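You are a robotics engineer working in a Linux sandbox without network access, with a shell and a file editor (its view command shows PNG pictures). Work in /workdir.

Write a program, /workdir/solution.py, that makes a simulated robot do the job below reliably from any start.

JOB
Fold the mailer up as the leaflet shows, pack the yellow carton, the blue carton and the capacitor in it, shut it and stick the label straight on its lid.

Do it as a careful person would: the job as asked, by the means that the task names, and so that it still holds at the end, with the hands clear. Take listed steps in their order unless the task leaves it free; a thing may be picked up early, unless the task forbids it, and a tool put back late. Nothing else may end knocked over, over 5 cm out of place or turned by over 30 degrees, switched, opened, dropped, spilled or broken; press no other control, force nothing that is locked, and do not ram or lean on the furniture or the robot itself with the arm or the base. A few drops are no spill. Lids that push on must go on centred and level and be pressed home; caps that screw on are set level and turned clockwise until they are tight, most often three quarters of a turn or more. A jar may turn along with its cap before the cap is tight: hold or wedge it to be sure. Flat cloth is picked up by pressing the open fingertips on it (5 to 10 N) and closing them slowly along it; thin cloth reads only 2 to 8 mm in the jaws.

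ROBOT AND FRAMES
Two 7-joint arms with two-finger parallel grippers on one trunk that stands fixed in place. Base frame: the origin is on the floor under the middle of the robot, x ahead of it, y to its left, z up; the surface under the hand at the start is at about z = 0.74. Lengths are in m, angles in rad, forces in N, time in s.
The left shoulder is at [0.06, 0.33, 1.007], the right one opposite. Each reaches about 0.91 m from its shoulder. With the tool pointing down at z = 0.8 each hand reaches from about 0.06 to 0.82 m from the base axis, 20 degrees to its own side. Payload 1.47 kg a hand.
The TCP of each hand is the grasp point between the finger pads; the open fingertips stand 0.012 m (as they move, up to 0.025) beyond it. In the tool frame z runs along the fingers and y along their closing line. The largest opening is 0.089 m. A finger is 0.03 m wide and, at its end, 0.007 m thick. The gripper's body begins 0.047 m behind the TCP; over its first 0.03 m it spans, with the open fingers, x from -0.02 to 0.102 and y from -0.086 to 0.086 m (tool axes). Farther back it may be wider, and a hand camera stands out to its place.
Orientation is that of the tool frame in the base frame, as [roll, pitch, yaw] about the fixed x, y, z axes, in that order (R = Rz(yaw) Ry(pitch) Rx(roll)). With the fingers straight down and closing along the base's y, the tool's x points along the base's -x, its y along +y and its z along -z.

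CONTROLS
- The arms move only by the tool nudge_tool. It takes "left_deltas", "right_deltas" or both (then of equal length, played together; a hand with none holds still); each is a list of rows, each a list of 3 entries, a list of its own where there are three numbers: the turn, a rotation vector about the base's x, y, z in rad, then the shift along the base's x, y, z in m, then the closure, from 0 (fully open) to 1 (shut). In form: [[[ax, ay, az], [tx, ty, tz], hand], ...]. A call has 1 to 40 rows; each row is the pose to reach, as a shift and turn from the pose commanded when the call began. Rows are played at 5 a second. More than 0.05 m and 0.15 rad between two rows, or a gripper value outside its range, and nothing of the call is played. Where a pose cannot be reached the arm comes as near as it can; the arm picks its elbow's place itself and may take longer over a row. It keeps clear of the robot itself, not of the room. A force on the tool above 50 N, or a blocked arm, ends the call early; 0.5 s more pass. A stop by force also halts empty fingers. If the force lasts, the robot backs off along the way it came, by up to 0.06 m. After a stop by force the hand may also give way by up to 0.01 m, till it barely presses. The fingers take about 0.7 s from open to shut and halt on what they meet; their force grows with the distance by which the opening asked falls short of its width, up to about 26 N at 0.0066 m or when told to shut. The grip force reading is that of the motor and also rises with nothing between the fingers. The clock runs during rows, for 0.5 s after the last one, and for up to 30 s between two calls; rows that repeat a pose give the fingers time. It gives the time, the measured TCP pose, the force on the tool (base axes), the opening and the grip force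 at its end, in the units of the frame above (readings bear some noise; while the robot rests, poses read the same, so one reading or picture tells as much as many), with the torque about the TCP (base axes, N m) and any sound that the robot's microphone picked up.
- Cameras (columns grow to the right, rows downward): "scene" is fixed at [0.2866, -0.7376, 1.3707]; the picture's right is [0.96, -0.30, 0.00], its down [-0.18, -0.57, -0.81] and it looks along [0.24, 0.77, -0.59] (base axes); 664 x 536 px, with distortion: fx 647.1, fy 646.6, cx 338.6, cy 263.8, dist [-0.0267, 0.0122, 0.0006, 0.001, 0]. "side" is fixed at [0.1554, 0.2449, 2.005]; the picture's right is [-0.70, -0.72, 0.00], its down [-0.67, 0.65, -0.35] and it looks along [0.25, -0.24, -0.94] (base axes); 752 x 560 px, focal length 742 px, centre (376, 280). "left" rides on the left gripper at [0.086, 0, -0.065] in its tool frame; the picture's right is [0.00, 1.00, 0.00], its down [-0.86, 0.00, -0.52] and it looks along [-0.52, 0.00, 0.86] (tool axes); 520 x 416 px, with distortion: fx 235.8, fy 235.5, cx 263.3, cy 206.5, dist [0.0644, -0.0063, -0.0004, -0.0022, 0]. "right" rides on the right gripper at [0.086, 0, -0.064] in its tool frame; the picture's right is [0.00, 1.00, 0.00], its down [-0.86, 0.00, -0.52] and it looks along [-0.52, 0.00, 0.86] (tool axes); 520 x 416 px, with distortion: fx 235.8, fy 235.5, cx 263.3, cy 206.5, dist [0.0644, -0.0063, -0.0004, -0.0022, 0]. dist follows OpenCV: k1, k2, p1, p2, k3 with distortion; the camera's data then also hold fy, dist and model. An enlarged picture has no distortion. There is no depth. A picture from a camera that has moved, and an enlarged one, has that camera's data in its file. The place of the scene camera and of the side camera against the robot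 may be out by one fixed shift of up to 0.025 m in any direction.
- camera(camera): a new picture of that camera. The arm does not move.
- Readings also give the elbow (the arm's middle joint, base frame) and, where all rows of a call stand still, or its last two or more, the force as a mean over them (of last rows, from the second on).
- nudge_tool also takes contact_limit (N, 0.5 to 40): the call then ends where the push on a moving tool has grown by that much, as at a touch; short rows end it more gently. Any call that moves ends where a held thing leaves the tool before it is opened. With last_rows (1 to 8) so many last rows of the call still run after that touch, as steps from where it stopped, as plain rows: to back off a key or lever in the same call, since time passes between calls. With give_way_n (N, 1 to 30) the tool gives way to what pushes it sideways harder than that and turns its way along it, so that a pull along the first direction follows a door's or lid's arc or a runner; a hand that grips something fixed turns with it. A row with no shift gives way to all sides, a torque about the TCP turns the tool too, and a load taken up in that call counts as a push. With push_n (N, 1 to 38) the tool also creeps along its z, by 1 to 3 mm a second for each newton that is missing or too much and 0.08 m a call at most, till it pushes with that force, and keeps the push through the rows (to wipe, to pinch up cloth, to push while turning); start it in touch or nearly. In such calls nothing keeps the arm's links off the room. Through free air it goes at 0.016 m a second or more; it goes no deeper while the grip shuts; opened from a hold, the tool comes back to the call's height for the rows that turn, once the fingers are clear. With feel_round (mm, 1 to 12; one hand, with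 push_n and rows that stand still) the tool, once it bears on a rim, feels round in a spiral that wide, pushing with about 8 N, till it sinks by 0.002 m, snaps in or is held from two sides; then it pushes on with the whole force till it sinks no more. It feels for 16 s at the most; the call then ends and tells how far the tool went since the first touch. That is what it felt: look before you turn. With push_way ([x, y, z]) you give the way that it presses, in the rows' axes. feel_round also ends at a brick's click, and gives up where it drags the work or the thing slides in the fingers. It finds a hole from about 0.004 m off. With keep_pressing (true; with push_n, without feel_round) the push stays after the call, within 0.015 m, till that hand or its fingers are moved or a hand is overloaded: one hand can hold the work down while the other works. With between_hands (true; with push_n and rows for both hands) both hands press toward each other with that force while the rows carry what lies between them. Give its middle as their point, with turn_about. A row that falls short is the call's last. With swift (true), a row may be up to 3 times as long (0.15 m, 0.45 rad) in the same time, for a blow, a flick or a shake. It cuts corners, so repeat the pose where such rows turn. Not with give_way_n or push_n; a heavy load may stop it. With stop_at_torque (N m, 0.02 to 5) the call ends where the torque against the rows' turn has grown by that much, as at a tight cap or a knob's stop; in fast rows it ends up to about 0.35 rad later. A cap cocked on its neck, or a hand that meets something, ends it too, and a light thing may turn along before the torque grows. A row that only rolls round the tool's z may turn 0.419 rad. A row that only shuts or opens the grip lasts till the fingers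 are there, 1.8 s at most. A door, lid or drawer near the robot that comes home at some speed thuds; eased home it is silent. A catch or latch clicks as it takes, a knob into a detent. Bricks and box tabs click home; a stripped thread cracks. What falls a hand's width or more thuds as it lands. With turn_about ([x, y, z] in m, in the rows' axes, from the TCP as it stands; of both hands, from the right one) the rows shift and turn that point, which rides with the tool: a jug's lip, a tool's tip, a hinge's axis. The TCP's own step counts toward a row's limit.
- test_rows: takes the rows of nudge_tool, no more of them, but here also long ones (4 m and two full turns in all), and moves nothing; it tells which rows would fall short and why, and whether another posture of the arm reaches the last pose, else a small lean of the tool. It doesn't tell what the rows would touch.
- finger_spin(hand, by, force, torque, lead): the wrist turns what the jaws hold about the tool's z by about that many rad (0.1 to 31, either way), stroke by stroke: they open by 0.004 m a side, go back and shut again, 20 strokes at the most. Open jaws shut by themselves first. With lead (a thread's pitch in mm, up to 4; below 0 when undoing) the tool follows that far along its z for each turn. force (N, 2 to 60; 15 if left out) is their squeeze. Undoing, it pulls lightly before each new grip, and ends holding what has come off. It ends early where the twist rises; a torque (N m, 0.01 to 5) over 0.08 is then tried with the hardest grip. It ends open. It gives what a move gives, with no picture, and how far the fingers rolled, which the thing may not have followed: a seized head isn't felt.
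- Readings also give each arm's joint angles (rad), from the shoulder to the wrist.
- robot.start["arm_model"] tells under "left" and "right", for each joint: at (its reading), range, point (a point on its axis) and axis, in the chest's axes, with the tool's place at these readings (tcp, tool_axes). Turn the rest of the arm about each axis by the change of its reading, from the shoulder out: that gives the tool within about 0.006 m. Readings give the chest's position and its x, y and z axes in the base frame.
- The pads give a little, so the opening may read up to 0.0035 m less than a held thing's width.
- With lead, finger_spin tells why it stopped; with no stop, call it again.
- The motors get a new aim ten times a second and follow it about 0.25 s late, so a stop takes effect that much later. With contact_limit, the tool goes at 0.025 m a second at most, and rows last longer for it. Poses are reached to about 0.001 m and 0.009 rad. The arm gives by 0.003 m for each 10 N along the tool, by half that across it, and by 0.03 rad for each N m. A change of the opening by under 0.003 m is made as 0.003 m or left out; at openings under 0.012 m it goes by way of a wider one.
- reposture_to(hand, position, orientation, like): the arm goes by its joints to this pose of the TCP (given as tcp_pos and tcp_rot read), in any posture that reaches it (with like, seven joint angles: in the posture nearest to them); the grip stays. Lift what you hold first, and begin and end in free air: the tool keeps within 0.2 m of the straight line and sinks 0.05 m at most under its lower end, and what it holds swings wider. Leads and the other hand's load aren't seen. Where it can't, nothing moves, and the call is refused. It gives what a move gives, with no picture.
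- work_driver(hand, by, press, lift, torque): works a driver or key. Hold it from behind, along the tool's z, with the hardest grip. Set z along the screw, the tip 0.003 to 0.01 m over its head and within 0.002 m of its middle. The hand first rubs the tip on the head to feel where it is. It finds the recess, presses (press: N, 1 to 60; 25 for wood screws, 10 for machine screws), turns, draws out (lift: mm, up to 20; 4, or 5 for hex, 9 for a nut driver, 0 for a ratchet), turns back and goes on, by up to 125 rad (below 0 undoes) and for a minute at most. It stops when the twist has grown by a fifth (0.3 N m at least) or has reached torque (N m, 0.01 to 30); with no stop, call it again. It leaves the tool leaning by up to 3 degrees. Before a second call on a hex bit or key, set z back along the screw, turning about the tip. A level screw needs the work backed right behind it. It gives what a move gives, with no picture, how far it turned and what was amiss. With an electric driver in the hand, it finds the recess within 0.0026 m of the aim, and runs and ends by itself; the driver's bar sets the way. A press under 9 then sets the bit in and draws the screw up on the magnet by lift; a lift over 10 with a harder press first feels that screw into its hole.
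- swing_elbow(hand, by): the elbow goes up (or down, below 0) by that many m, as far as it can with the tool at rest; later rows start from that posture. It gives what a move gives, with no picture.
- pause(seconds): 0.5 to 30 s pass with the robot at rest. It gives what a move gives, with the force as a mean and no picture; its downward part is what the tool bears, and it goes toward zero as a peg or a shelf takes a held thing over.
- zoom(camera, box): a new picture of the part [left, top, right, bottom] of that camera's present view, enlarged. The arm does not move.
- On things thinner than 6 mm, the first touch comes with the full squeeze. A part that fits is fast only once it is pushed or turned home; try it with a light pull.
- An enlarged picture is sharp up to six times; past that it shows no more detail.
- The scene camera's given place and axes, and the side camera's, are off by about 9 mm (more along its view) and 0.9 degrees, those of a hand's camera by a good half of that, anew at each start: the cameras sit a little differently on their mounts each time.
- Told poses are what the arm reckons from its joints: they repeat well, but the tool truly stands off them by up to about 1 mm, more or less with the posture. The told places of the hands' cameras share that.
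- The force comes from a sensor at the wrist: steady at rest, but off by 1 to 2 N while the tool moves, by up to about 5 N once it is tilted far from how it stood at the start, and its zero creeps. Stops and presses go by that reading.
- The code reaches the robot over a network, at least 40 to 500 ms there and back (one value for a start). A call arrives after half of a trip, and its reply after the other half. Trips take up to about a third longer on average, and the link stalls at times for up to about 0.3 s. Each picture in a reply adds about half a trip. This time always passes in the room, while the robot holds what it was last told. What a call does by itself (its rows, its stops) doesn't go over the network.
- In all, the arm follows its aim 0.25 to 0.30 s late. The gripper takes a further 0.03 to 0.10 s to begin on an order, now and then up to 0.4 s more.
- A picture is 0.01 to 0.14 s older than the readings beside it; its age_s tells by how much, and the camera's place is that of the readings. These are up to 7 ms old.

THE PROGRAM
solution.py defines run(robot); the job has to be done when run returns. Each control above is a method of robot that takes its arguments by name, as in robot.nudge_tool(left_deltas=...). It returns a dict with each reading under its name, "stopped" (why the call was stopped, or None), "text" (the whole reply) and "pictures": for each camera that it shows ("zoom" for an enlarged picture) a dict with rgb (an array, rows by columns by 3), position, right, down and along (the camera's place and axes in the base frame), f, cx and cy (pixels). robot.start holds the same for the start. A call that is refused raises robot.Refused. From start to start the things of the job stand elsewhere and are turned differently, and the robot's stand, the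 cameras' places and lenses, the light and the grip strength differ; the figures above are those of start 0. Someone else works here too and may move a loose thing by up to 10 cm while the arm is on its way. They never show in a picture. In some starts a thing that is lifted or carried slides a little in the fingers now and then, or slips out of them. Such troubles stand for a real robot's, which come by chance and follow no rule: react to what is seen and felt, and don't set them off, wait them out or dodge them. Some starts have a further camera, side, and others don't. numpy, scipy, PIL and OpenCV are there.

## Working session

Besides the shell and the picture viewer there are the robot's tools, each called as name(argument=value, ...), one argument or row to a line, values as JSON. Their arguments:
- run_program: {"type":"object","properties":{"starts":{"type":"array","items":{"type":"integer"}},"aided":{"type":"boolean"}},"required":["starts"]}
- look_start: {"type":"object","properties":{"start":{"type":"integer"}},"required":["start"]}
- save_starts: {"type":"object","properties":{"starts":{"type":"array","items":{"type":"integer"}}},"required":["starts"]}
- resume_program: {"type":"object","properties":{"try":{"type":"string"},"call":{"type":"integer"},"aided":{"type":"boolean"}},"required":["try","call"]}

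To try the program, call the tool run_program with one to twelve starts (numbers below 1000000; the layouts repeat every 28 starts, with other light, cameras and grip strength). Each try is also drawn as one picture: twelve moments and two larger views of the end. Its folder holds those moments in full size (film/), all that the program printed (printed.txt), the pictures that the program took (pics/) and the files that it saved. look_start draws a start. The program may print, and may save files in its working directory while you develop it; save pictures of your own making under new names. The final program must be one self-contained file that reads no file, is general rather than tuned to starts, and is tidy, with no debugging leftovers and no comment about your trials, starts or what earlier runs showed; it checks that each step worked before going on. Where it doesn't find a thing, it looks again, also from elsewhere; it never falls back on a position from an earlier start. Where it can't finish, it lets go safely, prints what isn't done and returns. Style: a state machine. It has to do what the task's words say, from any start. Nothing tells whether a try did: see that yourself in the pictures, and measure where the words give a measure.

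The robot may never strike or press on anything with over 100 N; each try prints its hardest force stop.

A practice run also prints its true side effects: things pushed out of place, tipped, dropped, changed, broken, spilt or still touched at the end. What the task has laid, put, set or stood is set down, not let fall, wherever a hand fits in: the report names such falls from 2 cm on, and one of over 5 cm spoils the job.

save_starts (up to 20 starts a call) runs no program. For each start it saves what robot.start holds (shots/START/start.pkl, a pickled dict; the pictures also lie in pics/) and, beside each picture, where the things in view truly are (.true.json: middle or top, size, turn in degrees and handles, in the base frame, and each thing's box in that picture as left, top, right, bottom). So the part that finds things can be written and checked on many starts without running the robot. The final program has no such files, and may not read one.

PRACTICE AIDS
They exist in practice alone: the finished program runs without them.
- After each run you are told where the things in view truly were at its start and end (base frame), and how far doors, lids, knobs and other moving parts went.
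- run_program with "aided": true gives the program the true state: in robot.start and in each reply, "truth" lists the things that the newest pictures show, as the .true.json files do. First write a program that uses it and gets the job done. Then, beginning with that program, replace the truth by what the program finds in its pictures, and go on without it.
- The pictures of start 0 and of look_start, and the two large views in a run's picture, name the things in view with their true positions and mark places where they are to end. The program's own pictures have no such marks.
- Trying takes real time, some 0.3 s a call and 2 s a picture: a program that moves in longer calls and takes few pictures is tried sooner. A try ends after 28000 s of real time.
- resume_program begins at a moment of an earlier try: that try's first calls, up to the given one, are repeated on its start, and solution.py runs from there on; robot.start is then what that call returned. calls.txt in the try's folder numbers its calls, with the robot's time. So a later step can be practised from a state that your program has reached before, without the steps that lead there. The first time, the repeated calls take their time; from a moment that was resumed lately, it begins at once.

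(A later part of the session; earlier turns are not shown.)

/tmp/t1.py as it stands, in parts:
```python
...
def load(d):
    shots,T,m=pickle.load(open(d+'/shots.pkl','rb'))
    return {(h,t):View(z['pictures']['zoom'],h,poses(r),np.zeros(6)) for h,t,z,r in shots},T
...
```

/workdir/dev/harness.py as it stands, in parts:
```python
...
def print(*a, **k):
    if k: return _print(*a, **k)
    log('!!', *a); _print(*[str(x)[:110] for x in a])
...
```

```bash
cd /workdir; cat dev/plan.py; cat dev/offline.py; cat dev/show.py; cat dev/kin.py
```

```text
# ---------------------------------------------------------------- room on the table
MIDDLE = np.array([0.0, 45.0, 0.0])
BLANK = [panel[3] for panel in PANELS.values()]
# Where the hands pass below the top of an item, and below the top of the feeder, while they fold.
LOW_WORK = [rectangle(560, 80), rectangle(70, 70, -100, 225)]
HIGH_WORK = [rectangle(680, 170, 0, -28), rectangle(520, 60, 0, 80), rectangle(160, 110, -155, 222)]
# Points of the blank on which a fingertip can drag it.
HANDLES = np.array([(s * u, v, CARD) for s in (-1, 1) for u, v in
                    ((182, 20), (182, -20), (104, -78), (104, 78), (98, 168), (35, 238), (50, -85))])


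def probe_points(outlines):
    """Points along the border of these outlines and, more thinly, inside them."""
    mask = cv2.morphologyEx(stamp(outlines, 0, 400), cv2.MORPH_CLOSE, disc(3))
    border = max(cv2.findContours(mask, cv2.RETR_EXTERNAL, cv2.CHAIN_APPROX_NONE)[0], key=len)[::7, 0, ::-1]
    inside = 18 * np.argwhere(cv2.erode(mask, disc(6))[::18, ::18])
    corners = cv2.convexHull(np.vstack(outlines).astype(np.float32))[:, 0]
    return np.vstack([(np.vstack([border, inside]) - len(mask) // 2) * CELL, corners])


def spread(places, points):
    """Points of the mailer's frame on the table, for an array of places (x, y, yaw)."""
    c, s = cos(places[..., 2:]), sin(places[..., 2:])
    u, v = np.asarray(points, float)[:, :2].T
    return np.stack([places[..., :1] + c * u - s * v, places[..., 1:2] + s * u + c * v], axis=-1)


def cells_of(outlines, places):
    """The cells of the table's grid that these outlines cover at any of these places."""
    return paint([(points - GRID[0, 0])[:, ::-1] / CELL for outline in outlines
                  for points in spread(np.reshape(places, (-1, 3)), outline)], GRID.shape[:2]) > 0


def distance_to(cells):
    return np.minimum(cv2.distanceTransform((~cells).astype(np.uint8), cv2.DIST_L2, 5), 500) * CELL


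def lookup(field, points):
    index = np.clip(np.round((points[..., :2] - GRID[0, 0]) / CELL).astype(int), 0, np.array(field.shape) - 1)
    return field[index[..., 0], index[..., 1]]


def lack(value, wanted):
    return np.maximum(wanted - value, 0)


def footprint(items):
    cells = np.zeros(GRID.shape[:2], bool)
    for item in items:
        cells |= cells_of([rectangle(*item.size[:2])], frame_values(item.frame))
    return cells


def drag_lean(hand, points):
    """How far a dragging hand leans toward its shoulder: far out for reach, close by not at all, to keep the wrist bent."""
    return np.clip((np.linalg.norm((points - shoulder(hand))[..., :2], axis=-1) - 440) / 9, -6, 22)


def hand_outline(lean, gap):
    """Points round a hand as seen from above, x toward its camera, to which side it leans."""
    body = gap / 2 + 44
    points = [(0, gap / 2 + 12, 0), (-16, body, 60), (16, body, 60), (-37, 50, 80), (37, 50, 80), (0, 50, 140),
              (-55, 17, 120), (-45, 30, 210), (45, 30, 210), (70, 20, 100), (106, 20, 83), (106, 20, 118)]
    return np.array([(x * cos(lean) + z * sin(lean), s * y) for x, y, z in points for s in (-1, 1)])


def detours(first, last, spots):
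    """Ways from one place (x, y, turn) to another by each of these spots, turning on the way or on the spot."""
    swing, share = last[2] - first[2], np.linspace(0, 1, 7)[1:, None]
    for early, late in ((0.5, 0.5), (0.0, 1.0)):
        a, b = (np.c_[spots, np.full(len(spots), first[2] + k * swing)][:, None] for k in (early, late))
        turning = np.linspace(0, 1, 2 + int(abs(swing) * (late - early) / 8))[1:, None]
        length = np.linalg.norm(spots - first[:2], axis=1) + np.linalg.norm(spots - last[:2], axis=1) + 50 * late
        yield length, np.concatenate([first + (a - first) * share, a + (b - a) * turning, b + (last - b) * share], axis=1)


class Table:
    """What is known of the free room on the table."""

    def __init__(self, edge, clutter, label):
        self.edge = edge
        feeder = cells_of([FEEDER, LABEL], frame_values(label.frame))
        clutter = clutter & (GRID[..., 0] > edge + 20) & (distance_to(feeder) > 45)
        _, parts, stats, _ = cv2.connectedComponentsWithStats(clutter.astype(np.uint8))
        self.room = distance_to(clutter & (stats[parts, cv2.CC_STAT_AREA] > 250) | feeder)

    def work_place(self, mailer, items):
        """Where to fold: facing the robot, on the table, within reach and with room for the hands."""
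        places = np.stack(np.meshgrid(np.arange(self.edge + 60, 640, 8), np.arange(-150, 300, 10),
                                      np.arange(-130, -39, 4)), axis=-1).reshape(-1, 3).astype(float)
        x, y, yaw = places.T
        cost = np.abs(yaw + 90 - 1.2 * np.degrees(np.arctan2(y, x))) * 1.2 + 0.1 * np.abs(y)
        cost += 0.6 * lack(x, 490) + 0.1 * lack(490, x) + 0.03 * np.hypot(*(places[:, :2] - mailer.frame.origin[:2]).T)
        room = lookup(self.room, spread(places, probe_points(BLANK + HIGH_WORK)))
        cost += 3 * lack(room.min(1), 16) + 50 * (room == 0).sum(1)
        cost += 3 * lack(spread(places, [(-86, -52), (86, -52), (165, -20)])[..., 0].min(1), self.edge + 20)
        for hand, point, lean in (('left', (-75, 226), (-45, -5)), ('right', (30, 85), (20, 0))):
            tip = np.c_[spread(places, [point])[:, 0], np.full(len(x), TABLE_Z + 15)]
            pointing = Pose(UP, 0, lean).axes[:, 2]
            pointing = np.c_[spread(places * [0, 0, 1], [pointing])[:, 0], np.full(len(x), pointing[2])]
            cost += 3 * overreach(hand, tip, pointing)
        taken = distance_to(stamp(BLANK + LOW_WORK, 0, 400) > 0)
        for item in items:
            way = item.frame.origin[:2] - places[:, :2]
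            local = np.c_[way[:, 0] * cos(yaw) + way[:, 1] * sin(yaw), way[:, 1] * cos(yaw) - way[:, 0] * sin(yaw)]
            cost += 5 * (lookup(taken, local + 400 + GRID[0, 0]) < 50)
        return Frame(*places[cost.argmin()])

    def route(self, start, goal, items):
        """Places through which to drag the blank: to some spot, round on that spot, and on to the goal."""
        first, last = (np.r_[frame.world(MIDDLE)[:2], frame.yaw] for frame in (start, goal))
        spots = np.vstack([(first[:2] + last[:2]) / 2, GRID[::4, ::4].reshape(-1, 2)])
        spots = spots[(spots[:, 0] > self.edge + 90) & (spots[:, 0] < 700) & (lookup(self.room, spots) > 150)]
        outline, item_room = probe_points(BLANK) - MIDDLE[:2], distance_to(footprint(items))
        allowed = min(14, lookup(self.room, spread(first, outline)).min())
        best, short = (np.inf, None), wrap(last[2] - first[2])
        for swing in [short] + [short - 360 * np.sign(short)] * int(abs(short) > 120):
            for length, ways in detours(first, np.r_[last[:2], first[2] + swing], spots):
                points = spread(ways, outline)
                room = lookup(self.room, points)
                cost = 0.5 * abs(swing) + 0.2 * length + 4 * lack(room, allowed).max(2).sum(1) + 50 * (room == 0).sum((1, 2))
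                cost += 0.03 * lack(points[..., 0], self.edge - 30).max(2).sum(1)
                cost += 0.3 * lack(lookup(item_room, points), 15).max(2).sum(1)
                if cost.min() < best[0]:
                    best = cost.min(), np.vstack([first, ways[cost.argmin()]])
        way = best[1]
        length = np.r_[0, np.cumsum(np.linalg.norm(np.diff(way, axis=0) * [1, 1, 3], axis=1) + 1e-6)]
        way = np.array([np.interp(np.linspace(0, length[-1], 2 + int(length[-1] / 10)), length, w) for w in way.T]).T
        return np.c_[spread(way, [-MIDDLE])[:, 0], way[:, 2]]

    def stroke(self, route):
        """Poses of both hands that drag the blank along as much of its route as one hold allows."""
        points = spread(route, HANDLES)
        points = np.dstack([points, np.full(points.shape[:2], TABLE_Z + CARD)])
        usable = {}
        for hand, s in SIDES.items():
            way, lean = heading(hand, points), drag_lean(hand, points)
            pointing = np.dstack([cos(way) * sin(lean), sin(way) * sin(lean), -cos(lean)])
            camera = points[..., :2] + 90 * np.dstack([cos(way - s * 105), sin(way - s * 105)])
            usable[hand] = ((points[..., 0] > self.edge + 12) & (overreach(hand, points, pointing) == 0)
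                            & (lookup(self.room, points - 75 * pointing) > 62)
                            & (lookup(self.room, points) > 25) & (lookup(self.room, camera) > 25))
        apart = points[:, :, None] - points[:, None]
        good = usable['left'][:, :, None] & usable['right'][:, None] & (apart[..., 1] > 150)
        steps = np.cumprod(good, axis=0).sum(0)
        pair = np.unravel_index(np.argmax(steps + np.linalg.norm(apart[0], axis=-1) / 150 * (steps > 1)), steps.shape)
        if steps[pair] < 2:
            raise Setback('the hands find no hold by which to drag the blank')
        stroke = {}
        for hand, k in zip(HANDS, pair):
            track = points[:steps[pair], k]
            way, lean = heading(hand, track.mean(0)), drag_lean(hand, track)
            stroke[hand] = [Pose(p, way - 90 * SIDES[hand], (-a * cos(way), -a * sin(way))) for p, a in zip(track, lean)]
        return stroke

    def parking_place(self, hand, taken, others, near):
        """A free spot for an item, easy to reach and close to `near`."""
        spots = np.dstack([GRID, np.full(GRID.shape[:2], TABLE_Z + 8)])
        cost = np.linalg.norm(GRID - near[:2], axis=2) + 30 * lack(distance_to(taken), 58)
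        cost += 20 * lack(self.room, 62) + 20 * lack(GRID[..., 0], self.edge + 45)
        cost += 15 * lack(distance_to(footprint(others)), 62) + 10 * overreach(hand, spots + (spots - shoulder(hand)) * [0.04, 0.04, 0], -UP)
        return spots[np.unravel_index(cost.argmin(), cost.shape)]

    def carry_way(self, hand, start, end, tall_room):
        """Poses that take a held item low over the table to the place and spin of `end`."""
        first, last = (np.r_[pose.at[:2], pose.spin] for pose in (start, end))
        lean = start.lean @ (cos(start.spin), sin(start.spin))
        spots = np.vstack([(first + last)[:2] / 2, GRID[::4, ::4].reshape(-1, 2)])
        best = np.inf, None
        for length, ways in detours(first, last, spots[np.linalg.norm(spots - spots[0], axis=1) < 280]):
            tips = np.dstack([ways[..., :2], np.full(ways.shape[:2], start.at[2])])
            pointing = -np.dstack([sin(lean) * cos(ways[..., 2]), sin(lean) * sin(ways[..., 2]), 0 * tips[..., 0] + cos(lean)])
            trouble = 3 * lack(lookup(tall_room, spread(ways, hand_outline(lean, start.gap))), 25).max(2)
            trouble += lack(lookup(self.room, ways), 50) + lack(ways[..., 0], self.edge + 35) + overreach(hand, tips, pointing)
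            cost = 0.1 * length + trouble.sum(1) + 5 * trouble.max(1)
            if cost.min() < best[0]:
                best = cost.min(), ways[cost.argmin()]
        return [start.but(at=(x, y, start.at[2]), spin=spin, lean=(lean * cos(spin), lean * sin(spin))) for x, y, spin in best[1]]

    def grasp(self, hand, item, others, tall_room, for_packing):
        """The cost and pose of the best grasp of an item, and whether it can go into the mailer like that."""
        options, item_room = [], distance_to(footprint(others))
        for quarter in range(4):
            width = item.size[1 - quarter % 2]
            middle = heading(hand, item.frame.origin)
            spin = middle + wrap(item.frame.yaw + 90 * quarter - middle)
            place = np.r_[item.frame.origin[:2], spin]
            fingers = spread(place, rectangle(20, width + 28))
            for lean in (PACK_LEAN, 20, 0, -20, -38, 35):
                pose = Pose(item.frame.world((0, 0, 5 + 15 * abs(sin(lean)))), spin,
                            lean * np.array([cos(spin), sin(spin)]), width + 16)
                outline = spread(place, hand_outline(lean, pose.gap))
                packable = width <= min(item.size[:2]) + 1 and lean in (PACK_LEAN, 20)
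                cost = 0.1 * abs(lean - PACK_LEAN) + 0.02 * abs(spin - middle) + 3 * lack(168, abs(spin - middle))
                cost += 0.1 * width + 0.03 * np.linalg.norm(pose.at - shoulder(hand))
                cost += 3 * overreach(hand, pose.at, pose.axes[:, 2]) + 4 * lack(lookup(item_room, fingers).min(), 12)
                cost += 3 * lack(lookup(self.room, fingers).min(), 20) + 4 * lack(lookup(tall_room, outline).min(), 22)
                cost += 2 * lack(lookup(self.room, outline).min(), 10) * (lean > 20)
                options.append((cost + 25 * (for_packing and not packable), pose, packable))
        return min(options, key=lambda option: option[0])
import sys,pickle,time
sys.path.insert(0,'/workdir')
import os; os.chdir('/tmp')
exec(open('/workdir/solution.py').read().split('# ================================================================ development')[0])
def views_of(raws):
    out=[]
    for shot,jpg,hand,poses,err in raws:
        shot=dict(shot); shot['rgb']=cv2.imdecode(jpg,1)
        out.append(View(shot,hand,{h:Pose(**p) for h,p in poses.items()},err))
    return out
if __name__=='__main__':
    D=pickle.load(open('/workdir/runs/057_start0/d0233_mailer.pkl','rb'))
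    V=views_of(D['views']); t=time.time()
    m,fit=fit_mailer(V,Mailer(Frame(*D['frame']),D['angles']),30.,D['creases'])
    print(frame_values(m.frame),D['T']['mailer']['centre'],D['T']['mailer']['yaw'],fit.support,m.angles['lid'],time.time()-t)
    S=pickle.load(open('/workdir/runs/057_start0/state_capacitor_215.pkl','rb'))
    tb=Table.__new__(Table); vars(tb).update(S['table']); M=Mailer(Frame(*S['mailer'][0]),S['mailer'][1])
    tall=distance_to(cells_of([s[:, :2] for s in M.solids() if s[:, 2].max() > TABLE_Z + 40], (0, 0, 0)))
    it=Item(Frame(*S['items']['capacitor'][0]),S['items']['capacitor'][1])
    c,p,ok=tb.grasp('left',it,[],tall,True); print(c,M.frame.local(p.at),p.spin-M.frame.yaw,p.lean,ok)
    t=time.time(); W=tb.carry_way('left',p,M.frame.pose((-175,-15,30),-90),tall); print(time.time()-t)
    for w in W: print(M.frame.local(w.at).round(),round(w.spin-M.frame.yaw),lookup(tall,spread(np.r_[w.at[:2],w.spin],hand_outline(10,30))).min().round())
exec(open('/workdir/dev/offline.py').read().split("if __name__")[0])
def draw(views, solids_list, out, tint=None):
    ims=[]
    for v,(shot,jpg,*_) in views:
        im=cv2.cvtColor(cv2.imdecode(jpg,1),cv2.COLOR_RGB2BGR)
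        im=(im*(0.6+0.4*v.seen[...,None])).astype(np.uint8)
        for solids,col in zip(solids_list,((0,255,0),(0,0,255),(255,0,0))):
            m=paint([v.project(s) for s in solids],v.shape)
            cv2.drawContours(im,cv2.findContours(m,cv2.RETR_LIST,cv2.CHAIN_APPROX_NONE)[0],-1,col,1)
        ims.append(cv2.resize(im,(520,int(520*im.shape[0]/im.shape[1]))))
        if tint: ims.append(cv2.resize(cv2.cvtColor((255*v.tint(tint)).astype(np.uint8),cv2.COLOR_GRAY2BGR),ims[-1].shape[1::-1]))
    H=max(i.shape[0] for i in ims); ims=[np.pad(i,((0,H-i.shape[0]),(0,0),(0,0))) for i in ims]
    if len(ims)>2: ims=[np.vstack(ims[k:k+2]) for k in range(0,len(ims)-1,2)]
    cv2.imwrite(out,np.hstack(ims))
NAMES = {'front wall': 'front', 'back wall': 'back', 'tuck flap': 'tuck', 'outer wall': 'outer', 'wall top': 'top', 'inner wall': 'inner', 'lid wing': 'wing'}
def true_name(n):
    n = n[7:]
    for k, v in NAMES.items(): n = n.replace(k, v)
    return n
def true_mailer(T,base={}):
    t=T['mailer']; return Mailer(Frame(1000*t['centre'][0],1000*t['centre'][1],t['yaw']),{**base,**{true_name(n):x['now'] for n,x in T.items() if 'now' in x}})
if __name__=='__main__':
    f=sys.argv[1]; f=f if f[0]=='/' else '/workdir/'+f
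    D=pickle.load(open(f,'rb')); V=views_of(D['views'])
    if 'mailer' in os.path.basename(f):
        m,fit=fit_mailer(V,Mailer(Frame(*D['frame']),D['angles']),min(D['slack'],30.),D['creases'])
        print(np.round(frame_values(m.frame),1),fit.support,{k:round(m.angles[k]) for k in D['creases']})
        draw(list(zip(V,D['views'])),[m.solids()]+([true_mailer(D['T'],D['angles']).solids()] if 'mailer' in D['T'] else []),'/workdir/v/show.png',len(sys.argv)>2 and 'mailer')
    else:
        it,fit=fit_item(V,D['name'],Item(Frame(*D['frame']),D['size']),D['slack']); print(np.round(frame_values(it.frame),1),fit.support,D['T'].get(D['name']))
        draw(list(zip(V,D['views'])),[it.solids(),Item(Frame(*D['frame']),D['size']).solids()],'/workdir/v/show.png',len(sys.argv)>2 and D['name'])
import numpy as np, pickle
from scipy.spatial.transform import Rotation as Rot
def rv(v):
    v=np.asarray(v,float); a=np.linalg.norm(v)
    if a<1e-12: return np.eye(3)
    k=v/a; K=np.array([[0,-k[2],k[1]],[k[2],0,-k[0]],[-k[1],k[0],0]])
    return np.eye(3)+np.sin(a)*K+(1-np.cos(a))*K@K
def logR(R): return Rot.from_matrix(R).as_rotvec()
class Kin:
    def __init__(s,m,chest=(0,0,1.007)):
        s.q0=np.array(m['at']); s.lim=np.array(m['range']); s.P=np.array(m['point'])+chest
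        s.A=np.array(m['axis']); s.A/=np.linalg.norm(s.A,axis=1)[:,None]
        s.tcp=np.array(m['tcp'])+chest; s.R0=Rot.from_matrix(np.array(m['tool_axes']).T).as_matrix()
    def fk(s,q):
        R=np.eye(3); t=np.zeros(3); P=[];A=[]
        for i in range(7):
            P.append(R@s.P[i]+t); A.append(R@s.A[i])
            Q=rv(s.A[i]*(q[i]-s.q0[i])); t=t+R@(s.P[i]-Q@s.P[i]); R=R@Q
        return R@s.tcp+t,R@s.R0,np.array(P),np.array(A)
    def ik(s,p,R,q,n=60,qn=None):
        q=np.array(q,float)
        for k in range(n):
            pp,RR,P,A=s.fk(q)
            e=np.r_[p-pp,0.3*logR(R@RR.T)]
            if np.linalg.norm(e)<1e-4 and (qn is None or k>15): return q,True
            J=np.vstack([np.cross(A,pp-P).T,0.3*A.T])
            Jp=J.T@np.linalg.inv(J@J.T+1e-4*np.eye(6))
            d=Jp@e
            if qn is not None and k<n-10: d+=0.2*(np.eye(7)-Jp@J)@(qn-q)
            m=np.abs(d).max()
            if m>0.3: d*=0.3/m
            q=np.clip(q+d,s.lim[:,0],s.lim[:,1])
        return q,np.linalg.norm(e)<1e-3
if __name__=='__main__':
    d=pickle.load(open('shots/0/start.pkl','rb'))
    for h in ('left','right'):
        K=Kin(d['arm_model'][h]); p,R,P,A=K.fk(np.zeros(7)); print(h,p.round(4),R.round(2),P.round(4),A.round(2),sep='\n')
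```

```bash
cd /workdir; tail -60 dev/exp_label.py; ls runs | tail -8; ls v | head -80; cat runs/062_start0/log.txt | tail -20 | cut -c1-250
```

```text
    p=box.frame.pose(b.place('front',(s*u,-51.6-34,1.5)),180 if s<0 else 0,(s*lean,-2),gap)
    return p.moved(-p.axes[:,2]*min(dz,40)+UP*max(dz-40,0))
def grip_hold(a,d,go,box,hand,n=12,**k):
    W=lambda g,dz=0: wall_grip(box,hand,g,dz,**k)
    go(None,**{hand:[W(40,130),W(40,40),W(40)]})
    go('grip',**{hand:W(0)},dwell=1); log('gap',a.gap(hand))
    bear(a,d,hand,n)
def tuck_grip(box,hand,lid,tuck,gap,u=30):
    s=SIDES[hand]; b=box.folded({'back':89,'lid':lid,'tuck':tuck})
    return box.frame.pose(b.place('tuck',(s*u,210.2+25,1.5)),180 if s<0 else 0,(0,-(lid+tuck-1)),gap)
def vee(box,hand,lid,tuck,d,gap=None,u=30):
    """front fingertip on the tuck, d from its crease; rear fingertip on the lid"""
    s=SIDES[hand]; b=box.folded({'back':89,'lid':lid,'tuck':tuck})
    c=b.place('tuck',(s*u,210.2+d,0))
    if lid+tuck<91: c=c+[0,7,0]
    if gap is None:
        p0,p1=b.place('lid',(s*u,110.4,0)),b.place('lid',(s*u,210.2,0))
        gap=min(FULL_GAP,np.interp(c[2],[p0[2],p1[2]],[p0[1],p1[1]])-c[1])
    return box.frame.pose(c+[0,gap/2,0],180 if s<0 else 0,(0,0),gap)
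def lid_down(box,hand,lid,r,u=30):
    s=SIDES[hand]; b=box.folded({'back':89,'lid':lid})
    return box.frame.pose(b.place('lid',(s*u,110.4+r,0))-[0,44.4,0],180 if s<0 else 0,(0,0),FULL_GAP)
def rim_pin(box,hand):
    s=SIDES[hand]
    return box.frame.pose((s*62,-53.5,61),SPIN[hand],(s*10,-18),0,(-8,-s*6.5,0))
def firm(a,d,go,tag,hand,poses,holder,**k):
    """go through the poses, resuming after a false 'left the tool' stop"""
    for i in range(4):
        r=go(tag,**{hand:poses},**k)
        if not r or 'left the tool' not in r: return r
        if holder:
            a.resync(holder); bear(a,d,holder,12)
        here=a.aim[hand].tcp; j=int(np.argmin([np.linalg.norm(p.tcp-here) for p in poses])); poses=poses[j:]
def vee(box,hand,lid,tuck,d,gap=None,u=38):
    """front fingertip on the tuck, d from its crease; rear fingertip on the lid"""
    s=SIDES[hand]; b=box.folded({'back':89,'lid':lid,'tuck':tuck})
    c=b.place('tuck',(s*u,210.2+d,0)); lean=max(0,lid+tuck/2-90); across=np.array([0,cos(lean),sin(lean)])
    if lid+tuck<91: c=c+[0,7,0]
    if gap is None:
        n=b.inward('lid'); gap=min(FULL_GAP,(b.place('lid',(s*u,110.4,0))-c)@n/(across@n))
    return box.frame.pose(c+across*gap/2-UP*2,180 if s<0 else 0,(0,-lean),gap)
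def lid_down(box,hand,lid,r,gap=FULL_GAP,u=38):
    s=SIDES[hand]; b=box.folded({'back':89,'lid':lid})
    return box.frame.pose(b.place('lid',(s*u,110.4+r,0))-[0,gap/2,2],180 if s<0 else 0,(0,0),gap)
def run(robot):
    a,d,go=begin(robot,Frame(500,-13,-82)); B=d.F; a.aim['right']=a.aim['right'].but(gap=0)
    lab,look=label_tools(d,B)
    H=lambda v,z,gap,p=22: B.pose((20,v,z),0,(0,-(90-p)),gap)
    T=lambda v,z,u=20: B.pose((u,v,z),180,(0,0),0)
    go('above',left=[T(20,150,-60),T(20,90),T(20,63)],dwell=1); lab(a.reply)
    bear(a,d,'left',8); lab(a.reply); look(B.world((20,0,65)))
    go('open',right=[H(-22,75,10)],dwell=3); lab(a.reply)
    for v in (-26,-32,-40,-50):
        go('out',right=[H(v,76,10)],dwell=2,step=3); lab(a.reply)
    look(B.world((20,0,65)))
    go('out',right=[H(-70,90,10),H(-120,140,10)],dwell=2,step=10); lab(a.reply)
    ease(a,'left'); go(left=[T(20,80),T(20,150,-150)]); lab(a.reply); look(B.world((20,0,65)),'side',r=110); look(B.world((20,0,65)),r=70)
    for v in (0,-25):
        go(left=[T(v,100),T(v,63)]); bear(a,d,'left',8); lab(a.reply); ease(a,'left'); go(left=T(v,90))
    go(left=T(20,150,-150)); look(B.world((20,0,65)),'side',r=110); look(B.world((20,0,65)),r=70)
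055_start0
056_start0
057_start0
058_start0
059_start0
060_start0
061_start0
062_start0
a.png
b.png
c.png
leaf.png
leaf2.png
scenes0.png
scenes12.png
scenes24.png
show.png
TEXT right hand would fall short: row 4, 5 (row 4: joint 4, 7 at its end (1 is at the shoulder); short by 0.004 m and 0.035 rad; anothe ... right hand would fall short: row 4, 5 (row 4: joint 4, 7 at its end (1 is at the shoulder); short by 0.004 m a
right 0 395 -363 -118.00 0:po,po,po,ok,ok 30:po,po 60:po,ok 90:ok,ok
right 0 463 -336 -89.00 0:po,ok,ok,ok,ok 30:ok,ok 60:ok,ok 90:ok,ok
  . 434 t798 stick_label l [-232.5,-79.9,260.1] [-0.2,-0.1,0.4] g0.0 | 
TEXT left hand would fall short: row 4, 5 (row 4: joint 1 at its end (1 is at the shoulder); short by 0.036 m and 0.105 rad; another po ... left hand would fall short: row 4, 5 (row 4: joint 1 at its end (1 is at the shoulder); short by 0.036 m and 0
left 0 384 -256 -81.00 -45:po,po -90:ok,ok
left 0 434 -291 -80.00 -45:po,po -90:ok,po
left 0 484 -348 -85.00 -45:po,po -90:po,po
left 0 395 -363 -118.00 -45:po,po -90:po,po
left 0 463 -336 -89.00 -45:po,po -90:po,po
  . 455 t804 stick_label l [-232.5,-80.2,260.2] [-0,0.2,0.4] g0.0 | 
TEXT left hand would fall short: row 4, 5 (row 4: the arm would meet the other arm; short by 0.082 m and 0.209 rad; another posture of  ... left hand would fall short: row 4, 5 (row 4: the arm would meet the other arm; short by 0.082 m and 0.209 rad;
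TEXT left hand would fall short: row 4, 5 (row 4: the arm would meet the other arm; short by 0.019 m and 0.035 rad; no clear posture re ... nd would fall short: row 4, 5 (row 4: the arm would meet the other arm; short by 0.019 m and 0.035 rad; no cle
left 180 384 -256 -81.00 -45:po,po -90:ok,ok
left 180 434 -291 -80.00 -45:po,po -90:ok,po
left 180 484 -348 -85.00 -45:ok,po -90:po,po
left 180 395 -363 -118.00 -45:po,po -90:po,po
left 180 463 -336 -89.00 -45:ok,po -90:po,po
!! The mailer is folded, packed, shut and labelled.
== end call 475 t804 real94
```

View /workdir/start0/pics/000_scene.png

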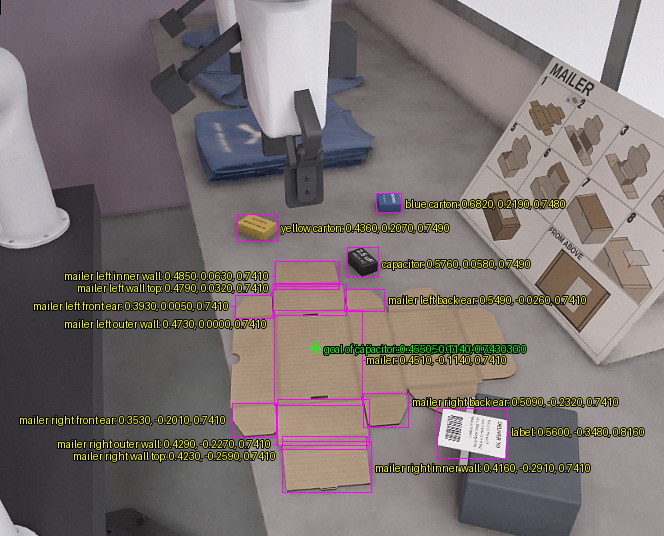

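View /workdir/v/leaf2.png

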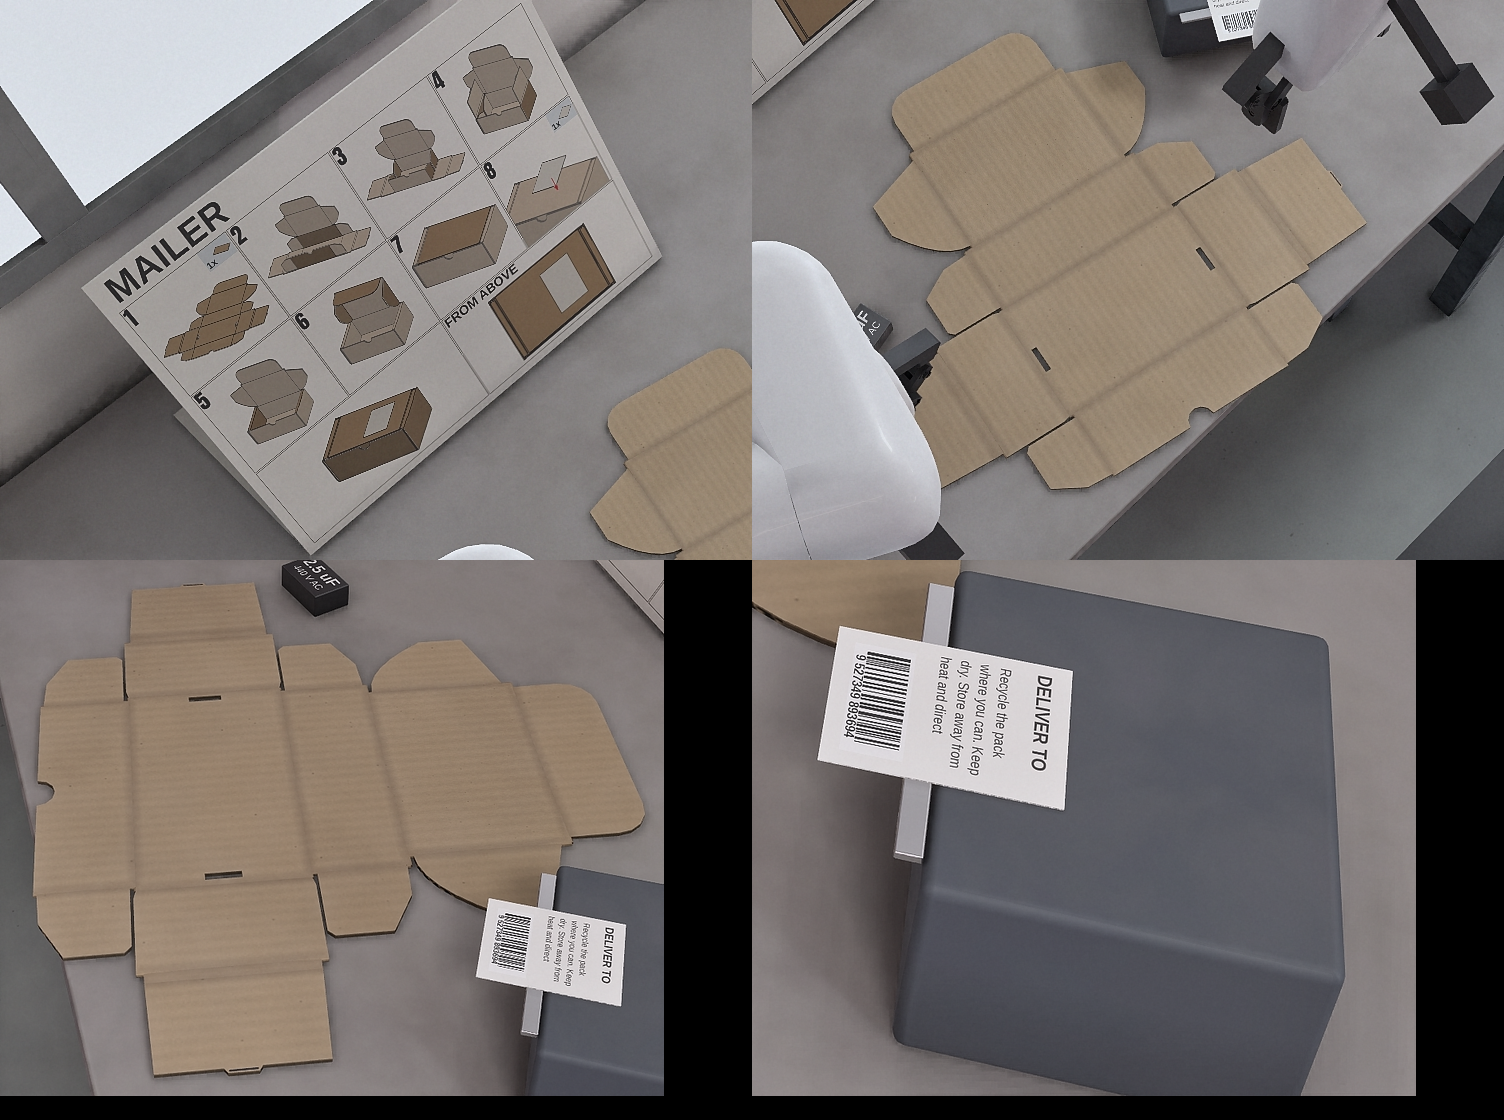

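```bash
cd /workdir; grep -a "^right\|^left" runs/061_start0/log.txt runs/062_start0/log.txt | cut -d: -f2- | cut -c1-200; cat /tmp/p.py | head -60; python3 - <<'E'
import json,glob
for k in range(28):
    T={}
    for f in glob.glob('/workdir/shots/%d/pics/*.true.json'%k):
        for t in json.load(open(f)): T[t['name']]=t
    l=T['label']; print(k,[round(1000*x) for x in l['centre']],round(l['yaw']), end=' | ')
    if k%3==2: print()
print(); print(l)
E
```

```text
right 180 384 -256 -81.00 0:po,po,ok,ok,ok 30:po,po 60:ok,ok 90:ok,ok -30:ok,ok -60:ok,ok -90:ok,ok
right 180 434 -291 -80.00 0:po,ok,ok,ok,ok 30:ok,ok 60:ok,ok 90:ok,ok -30:ok,ok -60:ok,ok -90:ok,ok
right 180 484 -348 -85.00 0:po,ok,ok,ok,ok 30:ok,ok 60:ok,ok 90:ok,ok -30:ok,ok -60:ok,ok -90:ok,ok
right 180 395 -363 -118.00 0:po,ok,ok,ok,ok 30:po,po 60:po,ok 90:ok,ok -30:ok,ok -60:ok,ok -90:ok,ok
right 180 463 -336 -89.00 0:po,ok,ok,ok,ok 30:ok,ok 60:ok,ok 90:ok,ok -30:ok,ok -60:ok,ok -90:ok,ok
right 0 384 -256 -81.00 0:po,po,ok,ok,ok 30:po,po 60:ok,ok 90:ok,ok
right 0 434 -291 -80.00 0:po,po,ok,ok,ok 30:ok,ok 60:ok,ok 90:ok,ok
right 0 484 -348 -85.00 0:ok,ok,ok,ok,ok 30:ok,ok 60:ok,ok 90:ok,ok
right 0 395 -363 -118.00 0:po,po,po,ok,ok 30:po,po 60:po,ok 90:ok,ok
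right 0 463 -336 -89.00 0:po,ok,ok,ok,ok 30:ok,ok 60:ok,ok 90:ok,ok
left 0 384 -256 -81.00 -45:po,po -90:ok,ok
left 0 434 -291 -80.00 -45:po,po -90:ok,po
left 0 484 -348 -85.00 -45:po,po -90:po,po
left 0 395 -363 -118.00 -45:po,po -90:po,po
left 0 463 -336 -89.00 -45:po,po -90:po,po
left 180 384 -256 -81.00 -45:po,po -90:ok,ok
left 180 434 -291 -80.00 -45:po,po -90:ok,po
left 180 484 -348 -85.00 -45:ok,po -90:po,po
left 180 395 -363 -118.00 -45:po,po -90:po,po
left 180 463 -336 -89.00 -45:ok,po -90:po,po
_u=unpack_state
def unpack_state(S,r):
    j=_u(S,r); j.assume({f'{s} {e} ear':85 for s in HANDS for e in ('front','back')}); j.assume({'front':87}); return jTraceback (most recent call last):
  File "<stdin>", line 5, in <module>
TypeError: string indices must be integers, not 'str'
```

```bash
cd /workdir; ls shots/0/pics; python3 - <<'E'
import json,glob
d=json.load(open(glob.glob('/workdir/shots/0/pics/*scene.true.json')[0]))
print(type(d), d.keys() if isinstance(d,dict) else '')
for k,v in d.items():
    if isinstance(v,list):
        for t in v: print(str(t)[:200])
    else: print(k,str(v)[:300])
E
```

```text
000_left.json
000_left.png
000_left.true.json
000_right.json
000_right.png
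000_right.true.json
000_scene.json
000_scene.png
000_scene.true.json
000_side.json
000_side.png
000_side.true.json
<class 'dict'> dict_keys(['time_s', 'things'])
time_s 0.0
{'name': 'mailer', 'centre': [0.451, -0.114, 0.741], 'size': [0.171, 0.103, 0.003], 'yaw': -101.0, 'tilt': 0, 'foot_top_z': [0.74, 0.743], 'box': [274, 310, 362, 405]}
{'name': 'yellow carton', 'centre': [0.436, 0.207, 0.749], 'size': [0.058, 0.036, 0.018], 'yaw': 130.0, 'tilt': 0, 'foot_top_z': [0.74, 0.758], 'box': [237, 214, 277, 241]}
{'name': 'mailer inside', 'top': [0.455, -0.114, 0.743], 'size': [0.127, 0.076], 'yaw': -101.0}
{'name': 'blue carton', 'centre': [0.682, 0.219, 0.748], 'size': [0.04, 0.04, 0.017], 'yaw': -104.0, 'tilt': 0, 'foot_top_z': [0.74, 0.757], 'box': [376, 193, 401, 212]}
{'name': 'capacitor', 'centre': [0.576, 0.058, 0.749], 'size': [0.047, 0.03, 0.019], 'yaw': -76.0, 'tilt': 0, 'foot_top_z': [0.74, 0.759], 'box': [347, 247, 378, 277]}
{'name': 'label', 'centre': [0.56, -0.348, 0.816], 'size': [0.05, 0.068, 0.0], 'yaw': -121.0, 'tilt': 0, 'foot_top_z': [0.815, 0.816], 'box': [437, 408, 507, 458]}
{'name': 'mailer left inner wall', 'centre': [0.485, 0.063, 0.741], 'handles': [[0.489, 0.084, 0.741]], 'moves': 'turns', 'axis': [0.98, -0.19, 0.0], 'pivot': [0.48, 0.035, 0.741], 'now': -0.0, 'shut_
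{'name': 'mailer left wall top', 'centre': [0.479, 0.032, 0.741], 'moves': 'turns', 'axis': [0.98, -0.19, 0.0], 'pivot': [0.478, 0.029, 0.741], 'now': -0.0, 'shut_open': [90.0, 0.0], 'box': [275, 283,
{'name': 'mailer left front ear', 'centre': [0.393, 0.005, 0.741], 'handles': [[0.4, 0.021, 0.741]], 'moves': 'turns', 'axis': [0.98, -0.19, 0.0], 'pivot': [0.386, -0.017, 0.741], 'now': -0.0, 'shut_o
{'name': 'mailer left outer wall', 'centre': [0.473, 0.0, 0.741], 'moves': 'turns', 'axis': [0.98, -0.19, 0.0], 'pivot': [0.467, -0.029, 0.741], 'now': -0.0, 'shut_open': [90.0, 0.0], 'box': [273, 284
{'name': 'mailer right outer wall', 'centre': [0.429, -0.227, 0.741], 'moves': 'turns', 'axis': [-0.98, 0.19, 0.0], 'pivot': [0.434, -0.198, 0.741], 'now': -0.0, 'shut_open': [90.0, 0.0], 'box': [277,
{'name': 'mailer right wall top', 'centre': [0.423, -0.259, 0.741], 'moves': 'turns', 'axis': [-0.98, 0.19, 0.0], 'pivot': [0.423, -0.256, 0.741], 'now': -0.0, 'shut_open': [90.0, 0.0], 'box': [282, 4
{'name': 'mailer right front ear', 'centre': [0.353, -0.201, 0.741], 'handles': [[0.353, -0.219, 0.741]], 'moves': 'turns', 'axis': [-0.98, 0.19, 0.0], 'pivot': [0.355, -0.179, 0.741], 'now': -0.0, 's
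{'name': 'mailer right inner wall', 'centre': [0.416, -0.291, 0.741], 'handles': [[0.412, -0.312, 0.741]], 'moves': 'turns', 'axis': [-0.98, 0.19, 0.0], 'pivot': [0.422, -0.262, 0.741], 'now': -0.0, '
{'name': 'mailer right back ear', 'centre': [0.509, -0.232, 0.741], 'handles': [[0.502, -0.248, 0.741]], 'moves': 'turns', 'axis': [-0.98, 0.19, 0.0], 'pivot': [0.515, -0.21, 0.741], 'now': 0.0, 'shut
{'name': 'mailer left back ear', 'centre': [0.549, -0.026, 0.741], 'handles': [[0.548, -0.008, 0.741]], 'moves': 'turns', 'axis': [0.98, -0.19, 0.0], 'pivot': [0.547, -0.048, 0.741], 'now': 0.0, 'shut
```

```bash
cd /workdir; python3 - <<'E'
import json,glob,cv2,numpy as np
ims=[]
for k in range(28):
    T={}
    for f in glob.glob('/workdir/shots/%d/pics/*.true.json'%k):
        for t in json.load(open(f))['things']: T[t['name']]=t
    l=T['label']; m=T['mailer']; print(k,[round(1000*x) for x in l['centre'][:2]],round(l['yaw']),'M',[round(1000*x) for x in m['centre'][:2]],round(m['yaw']), end=' | ')
    if k%3==2: print()
print(); print(sorted(T))
for k in (1,2,3,5,7,9,11,14,17,20,23,26):
    im=cv2.imread('/workdir/shots/%d/pics/000_scene.png'%k); ims.append(cv2.resize(im,(400,323)))
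cv2.imwrite('v/a.png',np.vstack([np.hstack(ims[i:i+4]) for i in (0,4,8)]))
E
```

```text
0 [560, -348] -121 M [451, -114] -101 | 1 [694, -235] -69 M [518, 69] -98 | 2 [618, -230] -117 M [584, 92] -121 | 
3 [612, -357] -109 M [497, -109] -58 | 4 [542, -372] -115 M [482, -72] -84 | 5 [688, -387] -88 M [589, -15] -67 | 
6 [564, -355] -69 M [497, -41] -128 | 7 [502, -361] -112 M [556, -79] -113 | 8 [608, -274] -84 M [573, 42] -89 | 
9 [605, -385] -58 M [700, -52] 112 | 10 [681, -244] -105 M [588, -36] -14 | 11 [509, -194] -112 M [597, 130] 152 | 
12 [384, -256] -81 M [529, 20] -135 | 13 [577, -130] -114 M [497, 145] -76 | 14 [583, -226] -95 M [535, 114] -73 | 
15 [593, -321] -124 M [686, -9] 112 | 16 [660, -337] -75 M [545, 16] -108 | 17 [537, -279] -77 M [448, 28] -117 | 
18 [434, -291] -80 M [540, 87] -169 | 19 [484, -348] -85 M [474, 38] -86 | 20 [581, -248] -105 M [562, 28] 94 | 
21 [395, -363] -118 M [327, -28] -97 | 22 [508, -358] -99 M [546, -5] -79 | 23 [569, -416] -63 M [588, -106] -113 | 
24 [548, -341] -77 M [459, -3] -90 | 25 [582, -395] -102 M [575, -57] -101 | 26 [524, -221] -103 M [552, 50] -124 | 
27 [463, -336] -89 M [539, 81] 104 | 
['blue carton', 'capacitor', 'label', 'mailer', 'mailer back wall', 'mailer inside', 'mailer left back ear', 'mailer left inner wall', 'mailer left lid wing', 'mailer left outer wall', 'mailer left wall top', 'mailer lid', 'mailer right back ear', 'mailer right inner wall', 'mailer tuck flap', 'yellow carton']
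```

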